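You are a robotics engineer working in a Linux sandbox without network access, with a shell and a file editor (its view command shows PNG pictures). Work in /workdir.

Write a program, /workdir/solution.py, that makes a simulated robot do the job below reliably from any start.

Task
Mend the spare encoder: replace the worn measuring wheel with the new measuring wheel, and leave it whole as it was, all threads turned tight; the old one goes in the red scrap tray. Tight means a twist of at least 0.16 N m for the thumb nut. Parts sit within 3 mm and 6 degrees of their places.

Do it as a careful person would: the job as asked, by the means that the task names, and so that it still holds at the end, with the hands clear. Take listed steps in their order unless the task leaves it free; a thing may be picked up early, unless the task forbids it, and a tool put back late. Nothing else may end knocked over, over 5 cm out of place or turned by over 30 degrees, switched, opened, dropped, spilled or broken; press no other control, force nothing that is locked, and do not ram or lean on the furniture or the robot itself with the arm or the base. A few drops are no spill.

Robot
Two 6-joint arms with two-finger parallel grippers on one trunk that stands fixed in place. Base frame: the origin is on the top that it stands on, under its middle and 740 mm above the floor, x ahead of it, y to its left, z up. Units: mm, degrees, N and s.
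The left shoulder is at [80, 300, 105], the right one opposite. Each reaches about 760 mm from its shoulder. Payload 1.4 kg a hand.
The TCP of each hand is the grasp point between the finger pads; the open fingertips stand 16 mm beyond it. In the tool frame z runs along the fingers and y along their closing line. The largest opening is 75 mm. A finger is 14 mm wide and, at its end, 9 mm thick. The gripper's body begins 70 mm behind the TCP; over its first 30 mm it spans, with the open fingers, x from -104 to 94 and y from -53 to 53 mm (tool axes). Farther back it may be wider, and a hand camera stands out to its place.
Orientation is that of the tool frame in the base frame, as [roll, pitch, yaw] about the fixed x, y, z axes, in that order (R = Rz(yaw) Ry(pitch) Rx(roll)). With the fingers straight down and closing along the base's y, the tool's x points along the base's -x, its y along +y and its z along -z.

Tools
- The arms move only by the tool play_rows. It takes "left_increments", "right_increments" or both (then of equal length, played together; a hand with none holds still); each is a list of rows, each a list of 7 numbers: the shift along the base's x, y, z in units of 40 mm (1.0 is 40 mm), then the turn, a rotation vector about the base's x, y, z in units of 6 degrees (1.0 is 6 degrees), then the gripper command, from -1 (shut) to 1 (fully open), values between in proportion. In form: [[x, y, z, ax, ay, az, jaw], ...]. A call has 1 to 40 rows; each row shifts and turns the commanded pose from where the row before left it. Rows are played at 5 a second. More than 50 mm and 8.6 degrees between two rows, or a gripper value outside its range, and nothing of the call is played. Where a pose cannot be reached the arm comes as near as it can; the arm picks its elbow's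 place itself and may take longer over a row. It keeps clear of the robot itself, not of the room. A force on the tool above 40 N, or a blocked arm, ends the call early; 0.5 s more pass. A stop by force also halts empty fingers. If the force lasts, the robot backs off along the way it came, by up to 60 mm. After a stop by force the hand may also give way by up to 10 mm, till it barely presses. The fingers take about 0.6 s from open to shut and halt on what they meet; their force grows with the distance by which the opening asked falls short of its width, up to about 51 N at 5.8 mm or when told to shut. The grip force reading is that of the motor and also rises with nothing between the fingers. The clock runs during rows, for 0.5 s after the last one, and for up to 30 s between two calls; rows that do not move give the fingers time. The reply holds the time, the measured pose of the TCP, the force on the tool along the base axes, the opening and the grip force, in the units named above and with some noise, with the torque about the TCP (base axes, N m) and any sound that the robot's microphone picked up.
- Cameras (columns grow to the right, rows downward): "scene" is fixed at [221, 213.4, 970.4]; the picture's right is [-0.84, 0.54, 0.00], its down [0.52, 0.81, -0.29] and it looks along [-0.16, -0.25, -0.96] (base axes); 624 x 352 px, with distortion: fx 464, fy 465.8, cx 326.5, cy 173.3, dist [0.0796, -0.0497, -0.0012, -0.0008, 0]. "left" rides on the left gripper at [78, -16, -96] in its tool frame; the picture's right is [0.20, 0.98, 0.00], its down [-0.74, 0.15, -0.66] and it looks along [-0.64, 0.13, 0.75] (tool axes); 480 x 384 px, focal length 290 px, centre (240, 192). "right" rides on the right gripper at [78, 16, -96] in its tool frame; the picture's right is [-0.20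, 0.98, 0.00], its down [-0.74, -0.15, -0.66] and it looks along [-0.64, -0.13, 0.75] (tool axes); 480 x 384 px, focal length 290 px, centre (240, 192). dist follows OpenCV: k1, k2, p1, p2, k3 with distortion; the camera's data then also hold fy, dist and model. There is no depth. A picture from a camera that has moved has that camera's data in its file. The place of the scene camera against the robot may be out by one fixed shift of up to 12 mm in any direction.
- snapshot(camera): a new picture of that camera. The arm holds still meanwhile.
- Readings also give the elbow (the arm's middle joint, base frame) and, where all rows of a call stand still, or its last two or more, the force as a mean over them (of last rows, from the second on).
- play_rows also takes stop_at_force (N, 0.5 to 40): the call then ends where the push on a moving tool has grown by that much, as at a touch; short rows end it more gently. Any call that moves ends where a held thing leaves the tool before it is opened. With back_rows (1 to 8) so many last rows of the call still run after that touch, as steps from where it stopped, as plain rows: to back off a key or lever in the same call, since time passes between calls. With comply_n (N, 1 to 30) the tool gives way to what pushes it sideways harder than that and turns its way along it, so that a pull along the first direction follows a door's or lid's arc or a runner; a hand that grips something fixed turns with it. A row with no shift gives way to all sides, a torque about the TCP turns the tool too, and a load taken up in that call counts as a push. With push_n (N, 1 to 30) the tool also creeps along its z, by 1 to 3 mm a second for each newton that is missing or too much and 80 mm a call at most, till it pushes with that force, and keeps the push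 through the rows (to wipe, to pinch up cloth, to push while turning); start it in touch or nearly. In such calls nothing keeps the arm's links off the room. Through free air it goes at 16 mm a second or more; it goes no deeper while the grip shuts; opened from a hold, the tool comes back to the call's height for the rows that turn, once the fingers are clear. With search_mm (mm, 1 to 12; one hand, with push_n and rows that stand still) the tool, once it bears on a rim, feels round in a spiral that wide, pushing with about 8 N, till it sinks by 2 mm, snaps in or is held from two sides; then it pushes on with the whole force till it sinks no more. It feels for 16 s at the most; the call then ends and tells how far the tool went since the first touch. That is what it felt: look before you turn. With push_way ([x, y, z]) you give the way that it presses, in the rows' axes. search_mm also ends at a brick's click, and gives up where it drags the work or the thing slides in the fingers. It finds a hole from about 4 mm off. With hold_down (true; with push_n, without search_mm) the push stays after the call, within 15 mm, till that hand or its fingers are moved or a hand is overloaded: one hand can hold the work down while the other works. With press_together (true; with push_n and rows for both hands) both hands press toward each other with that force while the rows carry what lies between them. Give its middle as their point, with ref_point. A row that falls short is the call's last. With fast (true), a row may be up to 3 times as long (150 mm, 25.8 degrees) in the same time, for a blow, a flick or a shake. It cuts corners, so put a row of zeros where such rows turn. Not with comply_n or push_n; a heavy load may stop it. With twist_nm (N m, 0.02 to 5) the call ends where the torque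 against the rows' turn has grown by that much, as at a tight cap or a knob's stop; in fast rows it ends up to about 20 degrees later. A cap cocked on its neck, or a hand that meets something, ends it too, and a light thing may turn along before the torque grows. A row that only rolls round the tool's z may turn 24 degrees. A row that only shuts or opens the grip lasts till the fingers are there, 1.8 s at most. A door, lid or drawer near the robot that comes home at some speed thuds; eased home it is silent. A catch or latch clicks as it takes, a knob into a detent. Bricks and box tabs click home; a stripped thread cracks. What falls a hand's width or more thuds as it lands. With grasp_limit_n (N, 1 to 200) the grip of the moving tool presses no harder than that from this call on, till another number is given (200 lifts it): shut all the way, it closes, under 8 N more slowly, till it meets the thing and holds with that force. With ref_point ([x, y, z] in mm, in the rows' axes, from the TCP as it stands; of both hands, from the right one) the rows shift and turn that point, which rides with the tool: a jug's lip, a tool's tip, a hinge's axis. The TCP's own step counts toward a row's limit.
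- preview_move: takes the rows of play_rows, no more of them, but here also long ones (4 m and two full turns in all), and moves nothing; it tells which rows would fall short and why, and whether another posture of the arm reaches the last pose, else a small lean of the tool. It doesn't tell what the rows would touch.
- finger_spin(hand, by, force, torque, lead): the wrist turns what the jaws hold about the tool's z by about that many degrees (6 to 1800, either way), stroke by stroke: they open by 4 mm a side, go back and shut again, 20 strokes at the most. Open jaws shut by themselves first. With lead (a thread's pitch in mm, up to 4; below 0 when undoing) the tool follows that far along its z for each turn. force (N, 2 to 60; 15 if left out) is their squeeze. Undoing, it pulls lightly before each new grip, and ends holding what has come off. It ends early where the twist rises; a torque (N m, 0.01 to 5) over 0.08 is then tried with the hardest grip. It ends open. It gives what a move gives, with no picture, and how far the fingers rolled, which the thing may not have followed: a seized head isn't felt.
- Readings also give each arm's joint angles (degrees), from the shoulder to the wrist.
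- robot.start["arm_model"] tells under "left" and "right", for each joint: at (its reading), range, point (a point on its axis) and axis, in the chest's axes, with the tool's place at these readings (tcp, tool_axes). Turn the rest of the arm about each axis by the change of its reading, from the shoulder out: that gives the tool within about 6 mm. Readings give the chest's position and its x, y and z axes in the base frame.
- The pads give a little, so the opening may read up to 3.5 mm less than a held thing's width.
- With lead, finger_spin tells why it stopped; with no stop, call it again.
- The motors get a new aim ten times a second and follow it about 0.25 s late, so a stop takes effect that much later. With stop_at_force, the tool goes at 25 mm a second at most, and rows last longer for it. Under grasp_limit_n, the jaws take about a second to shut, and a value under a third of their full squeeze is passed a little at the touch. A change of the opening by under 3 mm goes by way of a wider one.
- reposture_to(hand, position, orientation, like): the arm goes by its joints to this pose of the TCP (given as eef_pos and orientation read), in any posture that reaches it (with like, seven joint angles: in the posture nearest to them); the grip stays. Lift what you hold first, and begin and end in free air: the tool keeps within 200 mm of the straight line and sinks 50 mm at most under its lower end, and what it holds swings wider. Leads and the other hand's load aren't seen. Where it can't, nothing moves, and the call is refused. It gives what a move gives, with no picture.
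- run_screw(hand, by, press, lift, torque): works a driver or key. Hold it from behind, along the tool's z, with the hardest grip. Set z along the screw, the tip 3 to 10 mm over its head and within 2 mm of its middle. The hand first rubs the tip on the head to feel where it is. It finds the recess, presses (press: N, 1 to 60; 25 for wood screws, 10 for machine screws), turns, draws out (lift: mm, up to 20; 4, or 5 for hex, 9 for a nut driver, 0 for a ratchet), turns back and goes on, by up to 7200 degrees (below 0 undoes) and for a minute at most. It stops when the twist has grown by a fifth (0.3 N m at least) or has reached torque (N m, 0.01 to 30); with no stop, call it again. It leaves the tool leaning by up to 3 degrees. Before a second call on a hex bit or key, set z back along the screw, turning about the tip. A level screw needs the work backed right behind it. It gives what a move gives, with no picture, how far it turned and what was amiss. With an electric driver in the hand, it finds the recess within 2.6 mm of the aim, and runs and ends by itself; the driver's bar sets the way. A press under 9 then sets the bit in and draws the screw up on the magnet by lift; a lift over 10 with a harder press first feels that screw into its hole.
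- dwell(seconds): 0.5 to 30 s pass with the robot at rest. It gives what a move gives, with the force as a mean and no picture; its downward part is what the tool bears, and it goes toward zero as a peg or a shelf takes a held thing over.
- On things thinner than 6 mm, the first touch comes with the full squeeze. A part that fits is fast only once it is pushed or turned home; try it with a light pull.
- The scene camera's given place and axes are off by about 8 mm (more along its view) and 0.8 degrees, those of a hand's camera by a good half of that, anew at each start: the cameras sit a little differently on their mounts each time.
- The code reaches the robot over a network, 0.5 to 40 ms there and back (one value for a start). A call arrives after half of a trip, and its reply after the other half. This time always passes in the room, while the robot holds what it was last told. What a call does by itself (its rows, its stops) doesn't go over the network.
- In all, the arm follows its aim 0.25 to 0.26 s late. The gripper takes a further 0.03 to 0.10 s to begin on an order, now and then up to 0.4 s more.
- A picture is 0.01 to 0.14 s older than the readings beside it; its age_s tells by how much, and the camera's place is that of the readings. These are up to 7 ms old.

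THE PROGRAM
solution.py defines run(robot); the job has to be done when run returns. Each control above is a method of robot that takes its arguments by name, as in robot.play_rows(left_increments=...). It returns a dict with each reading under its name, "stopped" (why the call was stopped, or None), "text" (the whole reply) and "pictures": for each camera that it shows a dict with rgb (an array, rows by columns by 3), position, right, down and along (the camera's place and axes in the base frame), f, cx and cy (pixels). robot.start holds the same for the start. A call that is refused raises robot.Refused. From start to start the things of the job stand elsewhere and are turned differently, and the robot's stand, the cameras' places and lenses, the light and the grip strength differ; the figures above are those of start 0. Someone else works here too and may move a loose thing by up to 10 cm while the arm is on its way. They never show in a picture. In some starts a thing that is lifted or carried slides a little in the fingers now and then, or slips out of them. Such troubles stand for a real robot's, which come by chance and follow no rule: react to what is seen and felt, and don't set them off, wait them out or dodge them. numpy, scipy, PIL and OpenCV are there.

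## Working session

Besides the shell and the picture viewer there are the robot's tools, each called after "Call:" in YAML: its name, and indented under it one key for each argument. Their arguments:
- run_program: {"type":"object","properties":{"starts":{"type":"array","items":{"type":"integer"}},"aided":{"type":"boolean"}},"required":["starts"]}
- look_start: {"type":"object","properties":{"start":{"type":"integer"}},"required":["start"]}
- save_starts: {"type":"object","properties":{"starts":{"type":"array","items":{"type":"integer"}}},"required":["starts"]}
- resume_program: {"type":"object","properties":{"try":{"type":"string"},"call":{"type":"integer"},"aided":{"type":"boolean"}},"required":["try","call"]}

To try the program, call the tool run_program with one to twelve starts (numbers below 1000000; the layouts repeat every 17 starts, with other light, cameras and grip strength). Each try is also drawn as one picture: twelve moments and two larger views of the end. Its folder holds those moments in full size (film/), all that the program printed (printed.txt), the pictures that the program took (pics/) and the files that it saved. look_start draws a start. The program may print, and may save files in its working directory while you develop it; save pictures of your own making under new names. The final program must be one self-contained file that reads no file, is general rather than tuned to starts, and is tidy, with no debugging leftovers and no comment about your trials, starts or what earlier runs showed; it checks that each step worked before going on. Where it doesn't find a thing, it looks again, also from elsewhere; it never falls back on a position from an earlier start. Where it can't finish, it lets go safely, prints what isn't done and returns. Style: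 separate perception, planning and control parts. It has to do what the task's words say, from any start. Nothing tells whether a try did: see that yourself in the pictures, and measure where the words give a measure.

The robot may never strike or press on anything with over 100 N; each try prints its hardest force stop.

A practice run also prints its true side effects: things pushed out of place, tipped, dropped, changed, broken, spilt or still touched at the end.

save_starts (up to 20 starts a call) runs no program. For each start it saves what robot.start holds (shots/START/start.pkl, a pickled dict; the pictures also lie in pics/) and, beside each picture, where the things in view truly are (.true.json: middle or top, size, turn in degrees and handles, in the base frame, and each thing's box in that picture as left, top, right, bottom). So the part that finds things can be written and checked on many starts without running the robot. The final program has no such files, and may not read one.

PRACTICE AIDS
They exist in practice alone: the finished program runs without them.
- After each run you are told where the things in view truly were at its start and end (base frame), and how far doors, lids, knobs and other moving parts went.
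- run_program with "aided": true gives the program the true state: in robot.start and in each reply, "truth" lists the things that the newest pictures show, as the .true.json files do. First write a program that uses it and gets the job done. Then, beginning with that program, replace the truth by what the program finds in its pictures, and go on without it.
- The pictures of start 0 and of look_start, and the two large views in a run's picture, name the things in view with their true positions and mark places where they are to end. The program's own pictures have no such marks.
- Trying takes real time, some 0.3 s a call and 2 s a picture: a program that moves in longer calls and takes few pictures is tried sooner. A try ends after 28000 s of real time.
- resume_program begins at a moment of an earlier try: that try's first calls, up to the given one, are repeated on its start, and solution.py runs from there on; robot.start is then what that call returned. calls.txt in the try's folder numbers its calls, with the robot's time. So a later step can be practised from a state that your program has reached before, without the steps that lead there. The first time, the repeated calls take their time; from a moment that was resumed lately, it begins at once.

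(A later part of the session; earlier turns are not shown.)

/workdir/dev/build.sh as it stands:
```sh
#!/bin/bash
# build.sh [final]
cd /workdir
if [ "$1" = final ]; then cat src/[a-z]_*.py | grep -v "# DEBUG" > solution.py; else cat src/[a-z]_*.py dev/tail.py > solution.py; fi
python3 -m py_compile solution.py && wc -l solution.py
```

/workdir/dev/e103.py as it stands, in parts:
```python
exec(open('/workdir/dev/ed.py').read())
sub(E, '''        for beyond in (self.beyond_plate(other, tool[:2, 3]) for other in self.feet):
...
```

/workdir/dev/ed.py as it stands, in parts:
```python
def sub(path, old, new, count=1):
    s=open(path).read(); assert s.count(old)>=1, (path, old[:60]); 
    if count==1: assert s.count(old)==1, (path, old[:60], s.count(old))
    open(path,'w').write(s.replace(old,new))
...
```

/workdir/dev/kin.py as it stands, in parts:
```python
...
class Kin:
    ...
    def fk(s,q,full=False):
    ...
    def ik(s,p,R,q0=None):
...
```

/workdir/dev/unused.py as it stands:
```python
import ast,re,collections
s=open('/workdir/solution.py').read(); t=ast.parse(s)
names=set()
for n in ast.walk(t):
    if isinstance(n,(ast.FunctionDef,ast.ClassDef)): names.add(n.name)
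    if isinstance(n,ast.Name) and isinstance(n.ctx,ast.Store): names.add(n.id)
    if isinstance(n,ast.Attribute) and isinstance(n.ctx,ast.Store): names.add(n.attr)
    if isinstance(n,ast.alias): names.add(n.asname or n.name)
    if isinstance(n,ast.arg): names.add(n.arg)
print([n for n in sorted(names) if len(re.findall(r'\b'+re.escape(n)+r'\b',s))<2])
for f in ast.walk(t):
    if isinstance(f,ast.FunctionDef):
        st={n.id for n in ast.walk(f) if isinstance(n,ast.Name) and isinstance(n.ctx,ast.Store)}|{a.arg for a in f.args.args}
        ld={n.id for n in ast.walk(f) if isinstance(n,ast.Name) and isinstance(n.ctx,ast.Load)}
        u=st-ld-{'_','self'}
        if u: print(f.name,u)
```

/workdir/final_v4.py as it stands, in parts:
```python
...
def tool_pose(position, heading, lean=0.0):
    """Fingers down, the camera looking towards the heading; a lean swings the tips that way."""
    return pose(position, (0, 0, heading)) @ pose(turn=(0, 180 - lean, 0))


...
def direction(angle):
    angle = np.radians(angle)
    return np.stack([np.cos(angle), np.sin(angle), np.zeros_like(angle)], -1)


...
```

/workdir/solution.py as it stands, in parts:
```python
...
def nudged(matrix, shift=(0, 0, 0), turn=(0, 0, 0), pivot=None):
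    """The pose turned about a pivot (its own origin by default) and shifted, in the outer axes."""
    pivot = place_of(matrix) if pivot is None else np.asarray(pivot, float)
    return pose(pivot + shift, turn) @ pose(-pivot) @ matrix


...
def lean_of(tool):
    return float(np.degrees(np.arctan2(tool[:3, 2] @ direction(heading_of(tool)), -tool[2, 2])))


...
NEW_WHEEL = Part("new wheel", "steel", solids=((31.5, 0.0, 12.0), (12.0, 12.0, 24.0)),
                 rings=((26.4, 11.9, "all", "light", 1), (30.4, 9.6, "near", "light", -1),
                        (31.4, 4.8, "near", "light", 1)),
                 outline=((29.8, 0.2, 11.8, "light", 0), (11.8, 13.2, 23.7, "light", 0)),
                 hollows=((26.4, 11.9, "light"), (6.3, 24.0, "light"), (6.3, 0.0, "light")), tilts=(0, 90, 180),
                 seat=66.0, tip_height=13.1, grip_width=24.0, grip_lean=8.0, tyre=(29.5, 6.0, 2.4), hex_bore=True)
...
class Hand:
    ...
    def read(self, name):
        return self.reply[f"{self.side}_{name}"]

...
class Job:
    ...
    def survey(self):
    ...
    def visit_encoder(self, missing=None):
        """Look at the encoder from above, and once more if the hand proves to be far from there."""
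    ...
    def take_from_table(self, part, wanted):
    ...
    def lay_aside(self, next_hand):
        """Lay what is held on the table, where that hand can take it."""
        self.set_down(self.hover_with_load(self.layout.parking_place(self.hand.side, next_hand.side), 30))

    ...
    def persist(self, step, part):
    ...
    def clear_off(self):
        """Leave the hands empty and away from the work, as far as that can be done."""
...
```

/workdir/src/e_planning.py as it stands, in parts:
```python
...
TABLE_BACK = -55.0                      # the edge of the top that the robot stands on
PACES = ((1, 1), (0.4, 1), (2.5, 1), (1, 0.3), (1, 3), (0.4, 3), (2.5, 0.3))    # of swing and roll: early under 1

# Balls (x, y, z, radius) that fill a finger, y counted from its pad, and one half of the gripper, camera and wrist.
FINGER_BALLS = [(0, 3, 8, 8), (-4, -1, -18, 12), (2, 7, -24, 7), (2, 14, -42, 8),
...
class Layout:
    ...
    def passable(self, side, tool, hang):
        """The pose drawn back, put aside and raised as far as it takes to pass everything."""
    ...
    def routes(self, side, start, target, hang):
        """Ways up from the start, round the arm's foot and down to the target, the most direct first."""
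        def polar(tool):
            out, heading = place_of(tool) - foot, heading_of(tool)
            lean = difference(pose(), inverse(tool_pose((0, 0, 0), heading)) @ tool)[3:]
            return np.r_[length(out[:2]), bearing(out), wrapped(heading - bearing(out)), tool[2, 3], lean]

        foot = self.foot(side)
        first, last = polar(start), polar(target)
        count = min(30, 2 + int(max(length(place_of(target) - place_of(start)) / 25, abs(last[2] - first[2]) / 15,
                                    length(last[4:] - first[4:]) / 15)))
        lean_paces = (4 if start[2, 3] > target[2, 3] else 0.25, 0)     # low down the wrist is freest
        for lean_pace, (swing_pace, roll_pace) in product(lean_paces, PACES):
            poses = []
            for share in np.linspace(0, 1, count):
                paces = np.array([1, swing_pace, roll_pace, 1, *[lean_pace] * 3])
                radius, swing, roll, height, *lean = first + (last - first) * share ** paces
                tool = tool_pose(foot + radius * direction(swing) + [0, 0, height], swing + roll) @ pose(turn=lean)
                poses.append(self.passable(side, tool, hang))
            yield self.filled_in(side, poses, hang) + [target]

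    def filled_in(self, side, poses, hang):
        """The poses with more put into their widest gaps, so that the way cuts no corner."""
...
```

```bash
cd /workdir && cat > dev/t110.py <<'E'
import sys,pickle; sys.path.insert(0,'/workdir/dev'); sys.path.insert(0,'/workdir')
import numpy as np
from kin import Kin
import final_v4 as S
k=Kin(pickle.load(open('shots/13/start.pkl','rb')),'right'); foot=np.array([60,-300,0.])
print('highest z by radius and outward lean')
for lean in (0,8,16,24,32):
    row=[]
    for r in range(250,601,50):
        best=None; q=None
        for z in range(20,300,5):
            T=S.tool_pose(foot+r*S.direction(80.)+[0,0,z],80,lean)
            q=k.ik(T[:3,3],T[:3,:3],q if q is not None else k.at+[80,0,0,0,0,0]); p,_=k.fk(q)
            if np.linalg.norm(p-T[:3,3])<1 and (q>k.rng[:,0]).all() and (q<k.rng[:,1]).all(): best=z
        row.append(best)
    print(lean,row)
E
python3 dev/t110.py; awk '$1>=330 && $1<=560' runs/077_start608/trace.txt | grep -v "preview<" | cut -c1-260
```

```text
highest z by radius and outward lean
0 [175, 165, 145, 110, 50, None, None, None]
8 [210, 200, 185, 160, 115, 25, None, None]
16 [240, 240, 225, 205, 165, 100, None, None]
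24 [275, 275, 270, 250, 215, 160, 75, None]
32 [295, 295, 295, 290, 260, 215, 145, 40]
527 go_to_rest<hover<hover_with_load<lay_aside<take< t392.9 r d[  8.4  -0.9  20.5   0.5  -1.4 -21.3] p[28.9, 135.7, 81.9] o[177.2, 7.9, -23.3] F[-1.4, 5.4, 1.2] Mz0.07 w20.9 g52.3 
542 go_to_rest<hover<hover_with_load<lay_aside<take< t396.3 r d[ 278.4 -444.1   42.2   -2.7   -2.  -155.1] p[89.9, 97.9, 133.7] o[176.9, 6.9, -43.8] F[0.8, 4.4, 1.2] Mz0.07 w20.9 g51.7 right hand out of reach, approached as far as the arm can: row 10 (row 10: 
```

```bash
cd /workdir && cp -r src src_v14 && python3 - <<'E'
exec(open('/workdir/dev/ed.py').read())
P='/workdir/src/e_planning.py'
sub(P,'''PACES = ((1, 1), (0.4, 1), (2.5, 1), (1, 0.3), (1, 3), (0.4, 3), (2.5, 0.3))    # of swing and roll: early under 1
''','''PACES = ((1, 1), (0.4, 1), (2.5, 1), (1, 0.3), (1, 3), (0.4, 3), (2.5, 0.3))    # of swing and roll: early under 1
CANT = 18.0                             # fingers that point outwards let a stretched arm pass higher
''')
sub(P,'''        lean_paces = (4 if start[2, 3] > target[2, 3] else 0.25, 0)     # low down the wrist is freest
        for lean_pace, (swing_pace, roll_pace) in product(lean_paces, PACES):
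''','''        low_pace = 4 if start[2, 3] > target[2, 3] else 0.25            # low down the wrist is freest
        for (lean_pace, cant), (swing_pace, roll_pace) in product(((low_pace, 0), (0, 0), (1, CANT)), PACES):
''')
sub(P,'''                poses.append(self.passable(side, tool, hang))
            yield self.filled_in(side, poses, hang) + [target]
''','''                poses.append(self.passable(side, nudged(tool, turn=cant * direction(swing - 90)), hang + cant / 2))
            yield self.filled_in(side, poses, hang + cant / 2) + [target]
''')
E
cat > dev/farhand.py <<'E'

# practice only: the far hand fetches the new wheel, the fitter takes it over
def _job(robot):
    job = Job(robot); job.survey(); lay = job.layout; part = NEW_WHEEL
    job.visit_encoder()
    if BARE:
        pass
    far = job.hands[1]; usual = job.hands_for
    def fetch(part):
        job.hands_for = lambda place, wanted=None: [far, job.hands[0]]
        job.take_from_table(part, far)
        job.hands_for = usual
        print('Taken by', job.hand.side, len(robot.log))
        job.lay_aside(job.fitter)
    try:
        job.persist(fetch, part); print('Laid', len(robot.log))
    except Trouble as r: print('LOST', r)
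    job.clear_off(); print('Calls', len(robot.log), [o['text'].split('leant on something')[1][:12] for _, _, o in robot.log if 'leant' in o.get('text', '')])
TRIES = 3; BARE = False
E
dev/build.sh && python3 - <<'E'
import sys; sys.path.insert(0,'/workdir')
import solution as S, numpy as np
T=S.tool_pose((0,0,0),80,8); print(S.lean_of(S.nudged(T,turn=18*S.direction(np.float64(80-90)))))
E
cat dev/farhand.py >> solution.py
```

```text
2130 solution.py
25.99999999999999
```

Call:
run_program:
  starts: [608,609,603,602,607,611]
  aided: true

```text
start 608: the program ran to its end; ended at 62 s after 78 calls; force stops 0; side effects: none; picture: runs/078_start608/film.png
truly, at the start (base frame, mm): new measuring wheel middle [14.0, 150.0, 12.0], turned -34.0 degrees; clamp washer middle [130.0, 30.0, 95.0], turned -90.0 degrees; thumb nut middle [130.0, 30.0, 111.0], turned -90.0 degrees; worn measuring wheel middle [130.0, 30.0, 78.0], turned -90.0 degrees; red scrap tray top [229.0, -109.0, 4.0], turned -109.0 degrees; scrap tray middle [229.0, -109.0, 14.0], turned -109.0 degrees
truly, at the end (base frame, mm): new measuring wheel middle [261.0, 47.0, 12.0], turned -153.0 degrees; clamp washer middle [130.0, 30.0, 95.0], turned -90.0 degrees; thumb nut middle [130.0, 30.0, 111.0], turned -90.0 degrees; worn measuring wheel middle [130.0, 30.0, 78.0], turned -90.0 degrees; red scrap tray top [229.0, -109.0, 4.0], turned -109.0 degrees; scrap tray middle [229.0, -109.0, 14.0], turned -109.0 degrees
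Taken by right 42
Laid 76
Calls 79 []

start 609: the program ran to its end; ended at 143 s after 364 calls; force stops 0; side effects: none; picture: runs/078_start609/film.png
truly, at the start (base frame, mm): new measuring wheel middle [12.0, 148.0, 12.0], turned -97.0 degrees; thumb nut middle [130.0, 30.0, 111.0], turned -90.0 degrees; worn measuring wheel middle [130.0, 30.0, 78.0], turned -90.0 degrees; red scrap tray top [172.0, -127.0, 4.0], turned -69.0 degrees; scrap tray middle [172.0, -127.0, 14.0], turned -69.0 degrees
truly, at the end (base frame, mm): new measuring wheel middle [257.0, 8.0, 12.0], turned 143.0 degrees; clamp washer middle [130.0, 30.0, 95.0], turned -90.0 degrees; thumb nut middle [130.0, 30.0, 111.0], turned -90.0 degrees; worn measuring wheel middle [130.0, 30.0, 78.0], turned -90.0 degrees; red scrap tray top [172.0, -127.0, 4.0], turned -69.0 degrees; scrap tray middle [172.0, -127.0, 14.0], turned -69.0 degrees
Setback: the new wheel slipped out of the fingers.
Taken by right 329
Laid 362
Calls 365 []

start 603: the program ran to its end; ended at 57 s after 70 calls; force stops 0; side effects: none; picture: runs/078_start603/film.png
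truly, at the start (base frame, mm): new measuring wheel middle [25.0, 147.0, 12.0], turned -57.0 degrees; clamp washer middle [130.0, 30.0, 95.0], turned -90.0 degrees; thumb nut middle [130.0, 30.0, 111.0], turned -90.0 degrees; worn measuring wheel middle [130.0, 30.0, 78.0], turned -90.0 degrees; red scrap tray top [245.0, -125.0, 4.0], turned -105.0 degrees; scrap tray middle [245.0, -125.0, 14.0], turned -105.0 degrees
truly, at the end (base frame, mm): new measuring wheel middle [275.0, 19.0, 12.0], turned -148.0 degrees; clamp washer middle [130.0, 30.0, 95.0], turned -90.0 degrees; thumb nut middle [130.0, 30.0, 111.0], turned -90.0 degrees; worn measuring wheel middle [130.0, 30.0, 78.0], turned -90.0 degrees; red scrap tray top [245.0, -125.0, 4.0], turned -105.0 degrees; scrap tray middle [245.0, -125.0, 14.0], turned -105.0 degrees
Taken by right 37
Laid 68
Calls 71 []

start 602: the program ran to its end; ended at 128 s after 218 calls; force stops 0; side effects: none; picture: runs/078_start602/film.png
truly, at the start (base frame, mm): new measuring wheel middle [32.0, 167.0, 12.0], turned -81.0 degrees; thumb nut middle [130.0, 30.0, 111.0], turned -90.0 degrees; worn measuring wheel middle [130.0, 30.0, 78.0], turned -90.0 degrees; red scrap tray top [203.0, -133.0, 4.0], turned -91.0 degrees; scrap tray middle [203.0, -133.0, 14.0], turned -91.0 degrees
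truly, at the end (base frame, mm): new measuring wheel middle [265.0, 3.0, 12.0], turned -31.0 degrees; thumb nut middle [130.0, 30.0, 111.0], turned -90.0 degrees; worn measuring wheel middle [130.0, 30.0, 78.0], turned -90.0 degrees; red scrap tray top [203.0, -133.0, 4.0], turned -91.0 degrees; scrap tray middle [203.0, -133.0, 14.0], turned -91.0 degrees
Setback: the new wheel had first to be drawn out of a corner.
Taken by right 183
Laid 216
Calls 219 []

start 607: the program ran to its end; ended at 121 s after 228 calls; force stops 0; side effects: none; picture: runs/078_start607/film.png
truly, at the start (base frame, mm): new measuring wheel middle [38.0, 120.0, 12.0], turned -104.0 degrees; clamp washer middle [130.0, 30.0, 95.0], turned -90.0 degrees; thumb nut middle [130.0, 30.0, 111.0], turned -90.0 degrees; worn measuring wheel middle [130.0, 30.0, 78.0], turned -90.0 degrees; red scrap tray top [198.0, -120.0, 4.0], turned -71.0 degrees; scrap tray middle [198.0, -120.0, 14.0], turned -71.0 degrees
truly, at the end (base frame, mm): new measuring wheel middle [17.0, 150.0, 12.0], turned -104.0 degrees; clamp washer middle [130.0, 30.0, 95.0], turned -90.0 degrees; thumb nut middle [130.0, 30.0, 111.0], turned -90.0 degrees; worn measuring wheel middle [130.0, 30.0, 78.0], turned -90.0 degrees; red scrap tray top [198.0, -120.0, 4.0], turned -71.0 degrees; scrap tray middle [198.0, -120.0, 14.0], turned -71.0 degrees
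Setback: the fingers did not get down to the new wheel.
Setback: the fingers did not get down to the new wheel.
Setback: the new wheel had first to be drawn out of a corner.
LOST it failed 3 times
Calls 229 []

start 611: the program ran to its end; ended at 55 s after 85 calls; force stops 0; side effects: none; picture: runs/078_start611/film.png
truly, at the start (base frame, mm): new measuring wheel middle [45.0, 153.0, 12.0], turned -36.0 degrees; thumb nut middle [130.0, 30.0, 111.0], turned -90.0 degrees; worn measuring wheel middle [130.0, 30.0, 78.0], turned -90.0 degrees; red scrap tray top [167.0, -160.0, 4.0], turned -97.0 degrees; scrap tray middle [167.0, -160.0, 14.0], turned -97.0 degrees
truly, at the end (base frame, mm): new measuring wheel middle [201.0, 148.0, 12.0], turned 103.0 degrees; thumb nut middle [130.0, 30.0, 111.0], turned -90.0 degrees; worn measuring wheel middle [130.0, 30.0, 78.0], turned -90.0 degrees; red scrap tray top [167.0, -160.0, 4.0], turned -97.0 degrees; scrap tray middle [167.0, -160.0, 14.0], turned -97.0 degrees
Taken by left 67
Laid 84
Calls 86 []
```

```bash
cd /workdir && for s in 607 602 609; do echo == $s; grep -v "preview<" runs/078_start$s/trace.txt | grep -v "^## mount" | cut -c1-215 | awk -v s=$s 's==607 && NR>8 && NR<50 || s!=607 && /^##|look|leant/'; done
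```

```text
== 607
## fix [-3.5 17.2 -2.1  2.  -3.8 -3.3] 1.0 75
7 travel<travel<go_to_rest<use<reach_for_loose<tak t15.2 l d[166.8 271.7 -31.8  -1.4  12.9  78.5] p[295.0, 301.0, 127.3] o[-176.5, 0.2, -176.0] F[-2.9, -0.4, -2.0] Mz0.05 w75.0 g0.0 
## hover right [ 20.7 140.4  29.9] heading -90 lean 8 rank 1
22 travel<travel<hover<reach_for_loose<take_from_ta t24.0 r d[-272.1  415.7  -46.2   -0.4   -9.5    4.1] p[33.8, 119.3, 86.3] o[179.6, 7.8, -176.0] F[1.7, 0.8, 1.6] Mz0.02 w40.0 g0.0 
23 look<sight_on_table<take_from_table<fetch<persis right new m [38, 120, 12] y-104 t0; clamp [130, 30, 95] y-90 t0; thumb [130, 30, 111] y-90 t0; worn  [130, 30, 78] y-90 t0
## table new wheel [ 32.5 132.    6.4] 2 16 0.87 75
## hover right [ 30.7 132.   37.3] heading -94 lean 8 rank 0
25 travel<travel<hover<take_from_table<fetch<persis t25.3 r d[10.  -8.4 -2.6 -0.   0.  -5.6] p[40.0, 110.7, 72.8] o[-179.1, 7.9, 178.8] F[-1.6, 11.0, 2.5] Mz0.04 w40.0 g0.1 
## modelled gap new wheel 18.3
26 _steer<lower<take_from_table<fetch<persist t26.0 r d[  1.2   0.2 -12.    0.6  -0.1  -0.4] p[41.0, 109.7, 60.5] o[-179.5, 7.9, 178.4] F[-1.0, 6.1, 0.4] Mz0.02 w40.0 g0.0 
27 _steer<lower<take_from_table<fetch<persist t26.9 r d[ 0.5  0.9 -6.2  0.3 -0.1 -0.2] p[41.5, 110.6, 55.0] o[-180.0, 8.1, 177.8] F[-0.7, 1.8, 0.3] Mz0.04 w40.0 g0.0 
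28 _steer<lower<take_from_table<fetch<persist t27.6 r d[ 0.2  0.3 -0.7  0.   0.1  0.2] p[41.7, 110.8, 55.0] o[179.9, 8.1, 177.8] F[-0.9, 3.7, -0.2] Mz-0.02 w40.0 g0.0 
29 _steer<lower<take_from_table<fetch<persist t28.3 r d[ 0.   0.1 -2.  -0.1  0.1  0.2] p[41.9, 112.5, 54.6] o[179.6, 8.0, 177.8] F[-1.0, 6.3, 1.1] Mz-0.03 w40.0 g0.1 
30 look<sight_on_table<take_from_table<fetch<persis right new m [38, 120, 12] y-104 t0; clamp [130, 30, 95] y-90 t0; thumb [130, 30, 111] y-90 t0; worn  [130, 30, 78] y-90 t0
## table new wheel [ 35.8 133.8   6.5] 2 17 0.96 74
31 _steer<lower<lower_round<take_from_table<fetch<p t29.1 r d[ 0.  0. -6.  0.  0.  0.] p[41.4, 112.1, 49.3] o[179.5, 8.0, 177.8] F[-0.6, 3.7, 1.4] Mz-0.05 w40.0 g0.1 
32 _steer<lower<lower_round<take_from_table<fetch<p t29.9 r d[ 2.6  0.5 -6.  -0.3  0.   0.2] p[44.4, 113.0, 48.3] o[179.3, 8.0, 177.6] F[-1.5, -1.4, 1.3] Mz-0.01 w40.0 g0.0 
33 _steer<lower<lower_round<take_from_table<fetch<p t30.6 r d[ 0.  0. -6.  0.  0.  0.] p[44.7, 114.4, 44.7] o[178.9, 8.0, 177.5] F[-1.3, 1.9, 2.5] Mz-0.05 w40.0 g0.1 
## miss [ 0.4 -1.6 -7.4 -1.1  0.   0.4] 7.4
34 relax<ease_off<lower_round<take_from_table<fetch t31.3 r d[0.  0.  8.4 0.  0.  0. ] p[44.5, 112.0, 45.8] o[179.5, 8.1, 177.6] F[-0.1, -5.2, -2.7] Mz0.0 w40.0 g0.0 
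35 ease_off<lower_round<take_from_table<fetch<persi t32.1 r d[0.  0.  1.5 0.  0.  0. ] p[44.7, 112.3, 46.8] o[179.4, 8.1, 177.6] F[-0.9, -3.9, -1.8] Mz-0.01 w40.0 g0.0 
## Setback: the fingers did not get down to the new wheel.
36 rise<withdraw<free_hand<persist t34.0 r d[ 0.   0.  54.1  0.   0.   0. ] p[45.6, 113.4, 98.5] o[179.7, 8.1, 177.7] F[0.7, -3.1, -2.6] Mz-0.03 w40.0 g0.0 
52 travel<travel<go_to_rest<persist t41.9 r d[ 257.6 -409.3   23.7   -0.3    9.2   -1. ] p[303.5, -295.7, 125.4] o[179.7, -1.2, 179.4] F[-1.9, -0.5, -1.1] Mz0.02 w40.0 g0.1 
## hover right [ 37.2 133.9  36.4] heading 90 lean 8 rank 0
62 travel<travel<hover<reach_for_loose<take_from_ta t49.8 r d[-255.6  409.2  -39.7   -0.4   -9.5  182.2] p[52.0, 112.5, 92.6] o[-179.5, 7.9, 1.4] F[0.2, 5.1, 2.4] Mz-0.08 w40.0 g0.0 
63 look<sight_on_table<take_from_table<fetch<persis right new m [38, 120, 12] y-104 t0; clamp [130, 30, 95] y-90 t0; thumb [130, 30, 111] y-90 t0; worn  [130, 30, 78] y-90 t0
## table new wheel [ 34.7 126.8   6.2] 2 65 0.87 75
## hover right [ 35.9 126.4  37. ] heading 86 lean 8 rank 0
65 travel<travel<hover<take_from_table<fetch<persis t51.4 r d[-1.3 -7.5 -9.3  0.   0.  -4.3] p[49.8, 106.5, 74.3] o[179.4, 7.9, -2.6] F[-0.4, 10.3, 1.6] Mz0.03 w40.0 g0.0 
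## modelled gap new wheel 19.1
66 _steer<lower<take_from_table<fetch<persist t52.1 r d[ -2.   -0.8 -12.    0.4   0.1   0. ] p[47.8, 103.6, 60.0] o[179.1, 7.8, -2.4] F[-0.6, 6.3, 0.4] Mz0.06 w40.0 g0.0 
67 _steer<lower<take_from_table<fetch<persist t52.9 r d[-0.6  1.2 -6.   0.6  0.1 -0.1] p[47.4, 104.9, 53.9] o[-179.8, 8.1, -2.6] F[1.5, 0.7, -0.9] Mz0.08 w40.0 g0.0 
68 look<sight_on_table<take_from_table<fetch<persis right new m [38, 120, 12] y-104 t0; clamp [130, 30, 95] y-90 t0; thumb [130, 30, 111] y-90 t0; worn  [130, 30, 78] y-90 t0
## table new wheel [ 35.2 128.1   5.5] 2 43 0.9 76
69 _steer<lower<lower_round<take_from_table<fetch<p t53.7 r d[-0.1  1.3 -6.  -0.1 -0.1  0.1] p[47.1, 106.5, 53.5] o[-179.4, 8.1, -2.5] F[0.0, 0.4, 0.5] Mz0.03 w40.0 g0.0 
70 _steer<lower<lower_round<take_from_table<fetch<p t54.4 r d[ 0.  0. -6.  0.  0.  0.] p[46.8, 107.7, 49.7] o[-179.0, 8.2, -2.4] F[0.0, 1.9, 1.0] Mz0.05 w40.0 g0.1 
## miss [  0.4  -1.  -13.   -1.   -0.2   0.1] 7.8
71 relax<ease_off<lower_round<take_from_table<fetch t55.1 r d[0.  0.  8.8 0.  0.  0. ] p[47.0, 104.5, 51.3] o[-179.7, 8.1, -2.5] F[1.2, -3.1, -2.4] Mz0.07 w40.0 g0.1 
## Setback: the fingers did not get down to the new wheel.
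72 rise<withdraw<free_hand<persist t57.1 r d[ 0.   0.  55.4  0.   0.   0. ] p[46.8, 106.3, 104.4] o[-179.8, 8.1, -2.5] F[0.1, -4.4, -3.2] Mz0.01 w40.0 g0.1 
== 602
## robot 1.52
## encoder [139.  22.   0.] [ 9. -9.  0.]
## spot scrap tray [ 213. -142.    0.] 0.93
## spot new wheel [ 38.  158.4   0. ] 0.87
5 look<sight_encoder<visit_encoder left new m [32, 167, 12] y-81 t0; clamp [130, 30, 95] y-90 t0; thumb [130, 30, 111] y-90 t0; worn  [130, 30, 78] y-90 t0
## fix [14.6  7.2 -5.6  2.9  2.8  0.7] 0.93 115
8 look<sight_encoder<visit_encoder left new m [32, 167, 12] y-81 t0; clamp [130, 30, 95] y-90 t0; thumb [130, 30, 111] y-90 t0; worn  [130, 30, 78] y-90 t0
## fix [15.6  8.  -7.3  3.1  2.6  0.3] 0.93 98
## hover right [ 36.3 155.   30.6] heading -30 lean 22 rank 6
21 look<sight_on_table<take_from_table<fetch<persis right new m [32, 167, 12] y-81 t0; clamp [130, 30, 95] y-90 t0; thumb [130, 30, 111] y-90 t0; worn  [130, 30, 78] y-90 t0
## table new wheel [ 33.6 159.1   3.4] 3 -27 0.94 77
## hover right [ 30.  139.1  33.2] heading 44 lean 8 rank 0
97 look<sight_on_table<pull_clear<take_from_table<f right new m [32, 167, 12] y-81 t0; clamp [130, 30, 95] y-90 t0; thumb [130, 30, 111] y-90 t0; worn  [130, 30, 78] y-90 t0
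## table new wheel [ 33.5 156.1   1.1] 2 -6 0.85 68
## hooked [  0.8  -0.4 -10.   -0.    0.1  -0.2] 6.2 [-0. -1.  0.]
## hover left [ 37.5 132.1  31.1] heading -94 lean -10 rank 1
124 look<sight_on_table<pull_clear<take_from_table<f left new m [32, 167, 12] y-81 t0; thumb [130, 30, 111] y-90 t0; worn  [130, 30, 78] y-90 t0
## table new wheel [ 27.7 155.1   0.1] 2 51 0.99 74
## hooked [ 0.2  0.4 -0.9  0.1  0.2  0. ] 7.7 [-0. -1.  0.]
## Setback: the new wheel had first to be drawn out of a corner.
## hover right [ 32.6 112.4  30. ] heading -75 lean 8 rank 0
169 look<sight_on_table<take_from_table<fetch<persis right new m [37, 126, 12] y-80 t0; clamp [130, 30, 95] y-90 t0; thumb [130, 30, 111] y-90 t0; worn  [130, 30, 78] y-90 t0
## table new wheel [ 39.1 117.4   1.9] 3 -11 0.91 80
## hover right [ 37.2 117.4  33.3] heading -86 lean 8 rank 0
## modelled gap new wheel 27.9
175 look<sight_on_table<take_from_table<fetch<persis right new m [37, 126, 12] y-80 t0; clamp [130, 30, 95] y-90 t0; thumb [130, 30, 111] y-90 t0; worn  [130, 30, 78] y-90 t0
## table new wheel [ 42.3 117.7   2. ] 2 -22 0.95 76
## miss [ 1.2 -0.4 -0.  -0.   0.1  0.2] 0.0
182 look<take_from_table<fetch<persist right new m [38, 127, 40] y-79 t1; clamp [130, 30, 95] y-90 t0; thumb [130, 30, 111] y-90 t0; worn  [130, 30, 78] y-90 t0
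## held new wheel 1.0 69 [ 0.9  0.2 29.4] [-8.9 -0.6]
## bore in hand -0.1 22.5
## Taken by right 183
## hover right [269.9  -5.   29.2] heading 0 lean 9 rank 0
## set down [272.5  -1.9   1. ] 0
## Laid 216
## Calls 219 []
## real time 104
== 609
## robot 1.49
## encoder [137.  41.   0.] [ 5.3 12.7  0. ]
## spot scrap tray [ 178. -116.    0.] 0.82
## spot new wheel [ 18.6 160.2   0. ] 0.95
5 look<sight_encoder<visit_encoder left new m [12, 148, 12] y-97 t0; clamp [130, 30, 95] y-90 t0; thumb [130, 30, 111] y-90 t0; worn  [130, 30, 78] y-90 t0
## fix [17.8 23.9 -6.9  4.3  0.9 -2.1] 0.93 105
8 look<sight_encoder<visit_encoder left new m [12, 148, 12] y-97 t0; clamp [130, 30, 95] y-90 t0; thumb [130, 30, 111] y-90 t0; worn  [130, 30, 78] y-90 t0
## fix [18.4 24.2 -8.5  4.4  0.6 -2. ] 0.96 81
## hover right [ 19.9 160.7  29.9] heading 105 lean 8 rank 0
25 look<sight_on_table<take_from_table<fetch<persis right new m [12, 148, 12] y-97 t0; clamp [130, 30, 95] y-90 t0; thumb [130, 30, 111] y-90 t0; worn  [130, 30, 78] y-90 t0
## table new wheel [ 25.1 146.7   0.1] 3 45 0.94 80
## hover right [ 26.1 146.1  31.7] heading 81 lean 8 rank 0
## modelled gap new wheel 24.0
30 look<sight_on_table<take_from_table<fetch<persis right new m [12, 148, 12] y-97 t0; clamp [130, 30, 95] y-90 t0; thumb [130, 30, 111] y-90 t0; worn  [130, 30, 78] y-90 t0
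## table new wheel [ 29.1 150.2   0.5] 3 49 0.86 69
## miss [ 0.3 -2.1 -0.3 -1.  -0.1 -0.1] 6.3
## Setback: the new wheel slipped out of the fingers.
64 look<sight_encoder<visit_encoder<locate<persist left new m [13, 147, 12] y-97 t0; clamp [130, 30, 95] y-90 t0; thumb [130, 30, 111] y-90 t0; worn  [130, 30, 78] y-90 t0
## fix [18.2 24.6 -8.5  4.4  0.7 -2.3] 0.94 87
## spindle new wheel [ 0.1 -0.1 -0.  -0.1 -0.3 -0. ] 0.54 44
## spot new wheel [ 19. 160.   0.] 0.95
## hover right [ 39.3 156.8 116.4] heading -102 lean -10 rank 21
110 look<study<reach_for_loose<take_from_table<fetch right new m [13, 147, 12] y-97 t0; clamp [130, 30, 95] y-90 t0; thumb [130, 30, 111] y-90 t0; worn  [130, 30, 78] y-90 t0
## spot new wheel [ 20.4 140.7   0. ] 0.9
## hover right [ 60.9 122.7 109.6] heading 65 lean 22 rank 19
306 look<study<reach_for_loose<take_from_table<fetch right new m [13, 147, 12] y-97 t0; clamp [130, 30, 95] y-90 t0; thumb [130, 30, 111] y-90 t0; worn  [130, 30, 78] y-90 t0
## spot new wheel [ 20.3 145.8   0. ] 0.83
## lying new wheel [(78, 4, 33), (44, 12, 88), (43, 21, 139), (42, 21, 145), (32, 8, -97), (30, 164, 155), (29, 156, 145)] [ 20.3 141.9   4.5] [np.float64(0.75)]
## lying new wheel [(122, 4, 94), (100, 5, 97), (59, 11, 138), (57, 13, 128), (29, 165, 159), (26, 160, 136), (24, 6, -150)] [ 20.3 146.9  -1.8] [np.float64(0.57)]
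## hover right [ 21.6 145.5  30.3] heading 60 lean 8 rank 1
310 look<sight_on_table<take_from_table<fetch<persis right new m [13, 147, 12] y-97 t0; clamp [130, 30, 95] y-90 t0; thumb [130, 30, 111] y-90 t0; worn  [130, 30, 78] y-90 t0
## table new wheel [ 27.6 147.4  -0.4] 3 53 0.88 75
## hover right [ 28.6 146.7  31.3] heading 82 lean 8 rank 0
## modelled gap new wheel 24.7
317 look<sight_on_table<take_from_table<fetch<persis right new m [13, 147, 12] y-97 t0; clamp [130, 30, 95] y-90 t0; thumb [130, 30, 111] y-90 t0; worn  [130, 30, 78] y-90 t0
## table new wheel [ 29.3 149.7   0.1] 3 47 0.86 66
## miss [ 0.1  0.2 -0.5 -0.2 -0.2 -0.1] 2.5
328 look<take_from_table<fetch<persist right new m [13, 144, 36] y-96 t1; clamp [130, 30, 95] y-90 t0; thumb [130, 30, 111] y-90 t0; worn  [130, 30, 78] y-90 t0
## held new wheel 0.82 61 [ 3.4  0.7 32.6] [-4.9 -2.2]
## bore in hand 1.6 18.7
## Taken by right 329
## hover right [269.9  14.9  32.8] heading 0 lean 5 rank 0
## set down [270.3  13.9   0.3] 0
## Laid 362
## Calls 365 []
## real time 185
```

```bash
cd /workdir && cat runs/06[3-9]_*/printed.txt runs/07[0-25]_*/printed.txt 2>/dev/null | grep Setback | sed -e 's/new wheel\|worn wheel\|washer\|thumb nut/X/' | sort | uniq -c | sort -rn | head -20; dev/build.sh final && python3 dev/unused.py; awk 'length>120' solution.py | wc -l; cp solution.py final_v5.py; cp -r src src_v15
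```

```text
     28 Setback: the X is not where it was.
     17 Setback: the X slipped out of the fingers.
     15 Setback: the right arm finds no way to lay the X down.
     12 Setback: what looks like the X lies out of reach.
     11 Setback: the fingers did not get down to the X.
      7 Setback: the X had first to be drawn out of a corner.
      3 Setback: the fingers missed the X.
      3 Setback: the X has slid in the fingers.
      2 Setback: the left arm did not get through (out of reach).
      1 Setback: the tray's place stays uncertain.
      1 Setback: the right arm did not get through (no way found).
      1 Setback: the left arm did not get through (stopped in row 10 (left hand): the arm was blocked (arm near the robot's body); the commanded pose is now the measured one).
      1 Setback: the X is nowhere to be seen.
      1 Setback: the X is not in the tray.
2067 solution.py
['run']
model {'eye'}
0
```

Call:
run_program:
  starts: [612,613,614,615,616,617,618,619,620,624,625,626]

```text
start 612: the program ran to its end; ended at 738 s after 402 calls; force stops 0; side effects: none; picture: runs/079_start612/film.png
truly, at the start (base frame, mm): new measuring wheel middle [151.0, 184.0, 12.0], turned -57.0 degrees; thumb nut middle [130.0, 30.0, 111.0], turned -90.0 degrees; worn measuring wheel middle [130.0, 30.0, 78.0], turned -90.0 degrees; red scrap tray top [245.0, -165.0, 4.0], turned -91.0 degrees; scrap tray middle [245.0, -165.0, 14.0], turned -91.0 degrees
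truly, at the end (base frame, mm): new measuring wheel middle [130.0, 30.0, 78.0], turned -151.0 degrees; clamp washer middle [130.0, 30.0, 95.0], turned -97.0 degrees; thumb nut middle [130.0, 30.0, 111.0], turned 26.0 degrees; worn measuring wheel middle [239.0, -170.0, 16.0], turned -113.0 degrees; red scrap tray top [245.0, -165.0, 4.0], turned -91.0 degrees; scrap tray middle [245.0, -165.0, 14.0], turned -91.0 degrees
Done: the new wheel is on, the thumb nut is tight and the worn wheel is in the tray.

start 613: the program ran to its end; ended at 717 s after 413 calls; force stops 0; side effects: none; picture: runs/079_start613/film.png
truly, at the start (base frame, mm): new measuring wheel middle [198.0, 184.0, 12.0], turned -65.0 degrees; thumb nut middle [130.0, 30.0, 111.0], turned -90.0 degrees; worn measuring wheel middle [130.0, 30.0, 78.0], turned -90.0 degrees; red scrap tray top [190.0, -190.0, 4.0], turned -103.0 degrees; scrap tray middle [190.0, -190.0, 14.0], turned -103.0 degrees
truly, at the end (base frame, mm): new measuring wheel middle [130.0, 30.0, 78.0], turned -30.0 degrees; clamp washer middle [131.0, 30.0, 95.0], turned -97.0 degrees; thumb nut middle [130.0, 30.0, 111.0], turned 40.0 degrees; worn measuring wheel middle [187.0, -195.0, 16.0], turned -154.0 degrees; red scrap tray top [190.0, -190.0, 4.0], turned -103.0 degrees; scrap tray middle [190.0, -190.0, 14.0], turned -103.0 degrees
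Setback: the thumb nut is not where it was.
Done: the new wheel is on, the thumb nut is tight and the worn wheel is in the tray.

start 614: the program ran to its end; ended at 653 s after 386 calls; force stops 0; side effects: none; picture: runs/079_start614/film.png
truly, at the start (base frame, mm): new measuring wheel middle [172.0, 182.0, 12.0], turned -63.0 degrees; thumb nut middle [130.0, 30.0, 111.0], turned -90.0 degrees; worn measuring wheel middle [130.0, 30.0, 78.0], turned -90.0 degrees; red scrap tray top [228.0, -104.0, 4.0], turned -117.0 degrees; scrap tray middle [228.0, -104.0, 14.0], turned -117.0 degrees
truly, at the end (base frame, mm): new measuring wheel middle [130.0, 30.0, 78.0], turned -29.0 degrees; clamp washer middle [130.0, 30.0, 95.0], turned -99.0 degrees; thumb nut middle [130.0, 30.0, 111.0], turned 19.0 degrees; worn measuring wheel middle [226.0, -108.0, 16.0], turned -101.0 degrees; red scrap tray top [228.0, -104.0, 4.0], turned -117.0 degrees; scrap tray middle [228.0, -104.0, 14.0], turned -117.0 degrees
Done: the new wheel is on, the thumb nut is tight and the worn wheel is in the tray.

start 615: the program ran to its end; ended at 663 s after 391 calls; force stops 0; side effects: none; picture: runs/079_start615/film.png
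truly, at the start (base frame, mm): new measuring wheel middle [-1.0, 140.0, 12.0], turned -55.0 degrees; thumb nut middle [130.0, 30.0, 111.0], turned -90.0 degrees; worn measuring wheel middle [130.0, 30.0, 78.0], turned -90.0 degrees; red scrap tray top [108.0, -138.0, 4.0], turned -98.0 degrees; scrap tray middle [108.0, -138.0, 14.0], turned -98.0 degrees
truly, at the end (base frame, mm): new measuring wheel middle [130.0, 30.0, 78.0], turned 88.0 degrees; clamp washer middle [130.0, 31.0, 95.0], turned -95.0 degrees; thumb nut middle [130.0, 30.0, 111.0], turned 86.0 degrees; worn measuring wheel middle [109.0, -142.0, 16.0], turned -123.0 degrees; red scrap tray top [108.0, -138.0, 4.0], turned -98.0 degrees; scrap tray middle [108.0, -138.0, 14.0], turned -98.0 degrees
Setback: the thumb nut is not where it was.
Done: the new wheel is on, the thumb nut is tight and the worn wheel is in the tray.

start 616: the program ran to its end; ended at 856 s after 565 calls; force stops 0; side effects: none; picture: runs/079_start616/film.png
truly, at the start (base frame, mm): new measuring wheel middle [203.0, 171.0, 12.0], turned -40.0 degrees; thumb nut middle [130.0, 30.0, 111.0], turned -90.0 degrees; worn measuring wheel middle [130.0, 30.0, 78.0], turned -90.0 degrees; red scrap tray top [207.0, -195.0, 4.0], turned -101.0 degrees; scrap tray middle [207.0, -195.0, 14.0], turned -101.0 degrees
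truly, at the end (base frame, mm): new measuring wheel middle [130.0, 30.0, 78.0], turned -32.0 degrees; clamp washer middle [130.0, 30.0, 95.0], turned -65.0 degrees; thumb nut middle [130.0, 30.0, 111.0], turned 90.0 degrees; worn measuring wheel middle [207.0, -199.0, 16.0], turned -143.0 degrees; red scrap tray top [207.0, -195.0, 4.0], turned -101.0 degrees; scrap tray middle [207.0, -195.0, 14.0], turned -101.0 degrees
Setback: the fingers did not get down to the washer.
Setback: the thumb nut is not where it was.
Setback: the thumb nut is not where it was.
Setback: the thumb nut is not where it was.
Done: the new wheel is on, the thumb nut is tight and the worn wheel is in the tray.

start 617: the program ran to its end; ended at 677 s after 403 calls; force stops 0; side effects: none; picture: runs/079_start617/film.png
truly, at the start (base frame, mm): new measuring wheel middle [142.0, 167.0, 12.0], turned -43.0 degrees; thumb nut middle [130.0, 30.0, 111.0], turned -90.0 degrees; worn measuring wheel middle [130.0, 30.0, 78.0], turned -90.0 degrees; red scrap tray top [239.0, -124.0, 4.0], turned -70.0 degrees; scrap tray middle [239.0, -124.0, 14.0], turned -70.0 degrees
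truly, at the end (base frame, mm): new measuring wheel middle [130.0, 30.0, 78.0], turned -89.0 degrees; clamp washer middle [130.0, 29.0, 95.0], turned -86.0 degrees; thumb nut middle [130.0, 30.0, 111.0], turned 17.0 degrees; worn measuring wheel middle [239.0, -128.0, 16.0], turned -105.0 degrees; red scrap tray top [239.0, -124.0, 4.0], turned -70.0 degrees; scrap tray middle [239.0, -124.0, 14.0], turned -70.0 degrees
Setback: the washer is not where it was.
Done: the new wheel is on, the thumb nut is tight and the worn wheel is in the tray.

start 618: the program ran to its end; ended at 1009 s after 795 calls; force stops 0; side effects: none; picture: runs/079_start618/film.png
truly, at the start (base frame, mm): new measuring wheel middle [122.0, 191.0, 12.0], turned -83.0 degrees; thumb nut middle [130.0, 30.0, 111.0], turned -90.0 degrees; worn measuring wheel middle [130.0, 30.0, 78.0], turned -90.0 degrees; red scrap tray top [222.0, -146.0, 4.0], turned -88.0 degrees; scrap tray middle [222.0, -146.0, 14.0], turned -88.0 degrees
truly, at the end (base frame, mm): new measuring wheel middle [130.0, 30.0, 78.0], turned -32.0 degrees; clamp washer middle [131.0, 30.0, 95.0], turned -171.0 degrees; thumb nut middle [130.0, 30.0, 111.0], turned 87.0 degrees; worn measuring wheel middle [219.0, -150.0, 16.0], turned -107.0 degrees; red scrap tray top [223.0, -146.0, 4.0], turned -88.0 degrees; scrap tray middle [223.0, -146.0, 14.0], turned -88.0 degrees
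Setback: the fingers did not get down to the new wheel.
Setback: the washer slipped out of the fingers.
Setback: the washer slipped out of the fingers.
Setback: the washer is not where it was.
Setback: the washer slipped out of the fingers.
Setback: the thumb nut is not where it was.
Done: the new wheel is on, the thumb nut is tight and the worn wheel is in the tray.

start 619: the program ran to its end; ended at 762 s after 437 calls; force stops 0; side effects: none; picture: runs/079_start619/film.png
truly, at the start (base frame, mm): new measuring wheel middle [32.0, 167.0, 12.0], turned -81.0 degrees; thumb nut middle [130.0, 30.0, 111.0], turned -90.0 degrees; worn measuring wheel middle [130.0, 30.0, 78.0], turned -90.0 degrees; red scrap tray top [203.0, -133.0, 4.0], turned -91.0 degrees; scrap tray middle [203.0, -133.0, 14.0], turned -91.0 degrees
truly, at the end (base frame, mm): new measuring wheel middle [130.0, 30.0, 78.0], turned 31.0 degrees; clamp washer middle [131.0, 30.0, 95.0], turned -97.0 degrees; thumb nut middle [130.0, 30.0, 111.0], turned 29.0 degrees; worn measuring wheel middle [202.0, -135.0, 16.0], turned -101.0 degrees; red scrap tray top [203.0, -133.0, 4.0], turned -91.0 degrees; scrap tray middle [203.0, -133.0, 14.0], turned -91.0 degrees
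Done: the new wheel is on, the thumb nut is tight and the worn wheel is in the tray.

start 620: the program ran to its end; ended at 747 s after 403 calls; force stops 0; side effects: none; picture: runs/079_start620/film.png
truly, at the start (base frame, mm): new measuring wheel middle [25.0, 147.0, 12.0], turned -57.0 degrees; thumb nut middle [130.0, 30.0, 111.0], turned -90.0 degrees; worn measuring wheel middle [130.0, 30.0, 78.0], turned -90.0 degrees; red scrap tray top [245.0, -125.0, 4.0], turned -105.0 degrees; scrap tray middle [245.0, -125.0, 14.0], turned -105.0 degrees
truly, at the end (base frame, mm): new measuring wheel middle [130.0, 30.0, 78.0], turned 90.0 degrees; clamp washer middle [130.0, 29.0, 95.0], turned -97.0 degrees; thumb nut middle [130.0, 30.0, 111.0], turned 28.0 degrees; worn measuring wheel middle [240.0, -132.0, 16.0], turned -107.0 degrees; red scrap tray top [245.0, -125.0, 4.0], turned -105.0 degrees; scrap tray middle [245.0, -125.0, 14.0], turned -105.0 degrees
Done: the new wheel is on, the thumb nut is tight and the worn wheel is in the tray.

start 624: the program ran to its end; ended at 754 s after 457 calls; force stops 0; side effects: none; picture: runs/079_start624/film.png
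truly, at the start (base frame, mm): new measuring wheel middle [38.0, 120.0, 12.0], turned -104.0 degrees; clamp washer middle [130.0, 30.0, 95.0], turned -90.0 degrees; thumb nut middle [130.0, 30.0, 111.0], turned -90.0 degrees; worn measuring wheel middle [130.0, 30.0, 78.0], turned -90.0 degrees; red scrap tray top [198.0, -120.0, 4.0], turned -71.0 degrees; scrap tray middle [198.0, -120.0, 14.0], turned -71.0 degrees
truly, at the end (base frame, mm): new measuring wheel middle [130.0, 30.0, 78.0], turned -151.0 degrees; clamp washer middle [130.0, 30.0, 95.0], turned -110.0 degrees; thumb nut middle [130.0, 30.0, 111.0], turned 26.0 degrees; worn measuring wheel middle [195.0, -125.0, 16.0], turned -97.0 degrees; red scrap tray top [198.0, -120.0, 4.0], turned -71.0 degrees; scrap tray middle [198.0, -120.0, 14.0], turned -71.0 degrees
Setback: the washer is not where it was.
Done: the new wheel is on, the thumb nut is tight and the worn wheel is in the tray.

start 625: the program ran to its end; ended at 806 s after 465 calls; force stops 0; side effects: none; picture: runs/079_start625/film.png
truly, at the start (base frame, mm): new measuring wheel middle [14.0, 150.0, 12.0], turned -34.0 degrees; clamp washer middle [130.0, 30.0, 95.0], turned -90.0 degrees; thumb nut middle [130.0, 30.0, 111.0], turned -90.0 degrees; worn measuring wheel middle [130.0, 30.0, 78.0], turned -90.0 degrees; red scrap tray top [229.0, -109.0, 4.0], turned -109.0 degrees; scrap tray middle [229.0, -109.0, 14.0], turned -109.0 degrees
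truly, at the end (base frame, mm): new measuring wheel middle [130.0, 30.0, 78.0], turned 30.0 degrees; clamp washer middle [130.0, 30.0, 95.0], turned -99.0 degrees; thumb nut middle [130.0, 30.0, 111.0], turned 25.0 degrees; worn measuring wheel middle [225.0, -115.0, 16.0], turned -101.0 degrees; red scrap tray top [229.0, -109.0, 4.0], turned -109.0 degrees; scrap tray middle [229.0, -109.0, 14.0], turned -109.0 degrees
Done: the new wheel is on, the thumb nut is tight and the worn wheel is in the tray.

start 626: the program ran to its end; ended at 740 s after 432 calls; force stops 0; side effects: none; picture: runs/079_start626/film.png
truly, at the start (base frame, mm): new measuring wheel middle [12.0, 148.0, 12.0], turned -97.0 degrees; thumb nut middle [130.0, 30.0, 111.0], turned -90.0 degrees; worn measuring wheel middle [130.0, 30.0, 78.0], turned -90.0 degrees; red scrap tray top [172.0, -127.0, 4.0], turned -69.0 degrees; scrap tray middle [172.0, -127.0, 14.0], turned -69.0 degrees
truly, at the end (base frame, mm): new measuring wheel middle [130.0, 30.0, 78.0], turned 30.0 degrees; clamp washer middle [130.0, 31.0, 95.0], turned -98.0 degrees; thumb nut middle [130.0, 30.0, 111.0], turned 29.0 degrees; worn measuring wheel middle [170.0, -131.0, 16.0], turned -93.0 degrees; red scrap tray top [172.0, -127.0, 4.0], turned -69.0 degrees; scrap tray middle [172.0, -127.0, 14.0], turned -69.0 degrees
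Setback: the new wheel slipped out of the fingers.
Done: the new wheel is on, the thumb nut is tight and the worn wheel is in the tray.
```

```bash
cd /workdir && cmp solution.py final_v5.py && cat dev/breakaway.py; tail -25 runs/079_start613/calls.txt; grep -h "^## final" runs/07[0-2]_*/trace.txt | cut -c1-170 | sed -e 's/stopped in row//' | head -50
```

```text
# practice only: after the job, undo the nut slowly and log the torque
_clear = Job.clear_off
def _clear_and_measure(self):
    _clear(self); self.use(self.fitter); hand = self.hand; self.attempt = 0
    self.reach_for_seated(NUT, self.natural_heading() - 30); hand.grip(SHUT)
    h0, out = heading_of(hand.tool), []
    for k in range(36):
        hand.move(*hand.turning(1.5 if k < 24 else 4))
        m = hand.read('moment')[2]
        t = self.robot.snapshot(camera=hand.side).get('truth') or []
        y = [x['yaw'] for x in t if x['name'] == 'thumb nut']
        out.append(f"{heading_of(hand.tool) - h0:.0f}/{y[0] if y else 999:.0f}/{m:+.2f}")
    print('Breakaway (hand turn / nut yaw / Mz):', ' '.join(out))
    hand.grip(50); self.withdraw(); self.go_to_rest()
Job.clear_off = _clear_and_measure
389 646.9 s play_rows
390 651.0 s play_rows
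391 652.1 s play_rows
392 659.3 s play_rows
393 663.2 s play_rows
394 664.3 s play_rows
395 673.8 s play_rows
396 678.0 s play_rows
397 679.1 s play_rows
398 687.0 s play_rows
399 691.0 s play_rows
400 692.1 s play_rows
401 700.1 s play_rows
402 703.0 s play_rows
403 703.7 s play_rows
404 704.5 s play_rows
405 705.6 s play_rows
406 708.8 s play_rows
407 710.0 s play_rows
408 711.3 s play_rows
409 711.3 s preview_move
410 712.6 s play_rows
411 712.6 s snapshot
412 713.0 s preview_move
413 716.5 s play_rows
## final 17  13 (left hand): the torque grew by the amount asked; the commanded pose is now the measured one 18.756940038701714
## final 17  10 (left hand): the torque grew by the amount asked; the commanded pose is now the measured one 11.901149950758096
## final 17  13 (left hand): the torque grew by the amount asked; the commanded pose is now the measured one 19.749676705259446
## final 17  15 (left hand): the torque grew by the amount asked; the commanded pose is now the measured one 23.195712784131103
## final 17  14 (left hand): the torque grew by the amount asked; the commanded pose is now the measured one 22.08082675268345
## final 17  11 (left hand): the torque grew by the amount asked; the commanded pose is now the measured one 16.12381541183308
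## final 16  13 (left hand): the torque grew by the amount asked; the commanded pose is now the measured one 20.2607683309716
## final 16  11 (left hand): the torque grew by the amount asked; the commanded pose is now the measured one 13.921596324785696
## final 17  14 (left hand): the torque grew by the amount asked; the commanded pose is now the measured one 21.041565576219142
## final 16  14 (left hand): the torque grew by the amount asked; the commanded pose is now the measured one 22.783966599336523
## final 16  13 (left hand): the torque grew by the amount asked; the commanded pose is now the measured one 19.26055076160783
## final 16  14 (left hand): the torque grew by the amount asked; the commanded pose is now the measured one 18.73784491485941
## final 17  13 (left hand): the torque grew by the amount asked; the commanded pose is now the measured one 19.508320734295125
## final 16  15 (left hand): the torque grew by the amount asked; the commanded pose is now the measured one 24.49072019946533
## final 17  15 (left hand): the torque grew by the amount asked; the commanded pose is now the measured one 23.16652950280931
## final 17  12 (left hand): the torque grew by the amount asked; the commanded pose is now the measured one 18.60972994756615
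## final 17  9 (left hand): the torque grew by the amount asked; the commanded pose is now the measured one 10.890450500075005
## final 16  11 (left hand): the torque grew by the amount asked; the commanded pose is now the measured one 14.291967246758901
## final 17  10 (left hand): the torque grew by the amount asked; the commanded pose is now the measured one 12.717813221471715
## final 17  10 (left hand): the torque grew by the amount asked; the commanded pose is now the measured one 11.991947759482215
## final 17  10 (left hand): the torque grew by the amount asked; the commanded pose is now the measured one 11.990755847941301
## final 17  9 (left hand): the torque grew by the amount asked; the commanded pose is now the measured one 10.045351081585494
## final 17  11 (left hand): the torque grew by the amount asked; the commanded pose is now the measured one 14.582472720458128
## final 17  13 (left hand): the torque grew by the amount asked; the commanded pose is now the measured one 18.398597632115468
## final 16  14 (left hand): the torque grew by the amount asked; the commanded pose is now the measured one 20.749388749823808
## final 17  10 (left hand): the torque grew by the amount asked; the commanded pose is now the measured one 12.699048585093578
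## final 16  14 (left hand): the torque grew by the amount asked; the commanded pose is now the measured one 21.882853250078455
## final 17  14 (left hand): the torque grew by the amount asked; the commanded pose is now the measured one 22.30320284020297
## final 17  10 (left hand): the torque grew by the amount asked; the commanded pose is now the measured one 12.482553659004324
## final 17  14 (left hand): the torque grew by the amount asked; the commanded pose is now the measured one 21.882215501757386
## final 17  15 (left hand): the torque grew by the amount asked; the commanded pose is now the measured one 22.70135627062527
## final 17  9 (left hand): the torque grew by the amount asked; the commanded pose is now the measured one 10.683588083974627
## final 17  15 (left hand): the torque grew by the amount asked; the commanded pose is now the measured one 24.16297261307787
## final 17  9 (left hand): the torque grew by the amount asked; the commanded pose is now the measured one 12.296415044938456
## final 17  10 (left hand): the torque grew by the amount asked; the commanded pose is now the measured one 11.903088147255886
```

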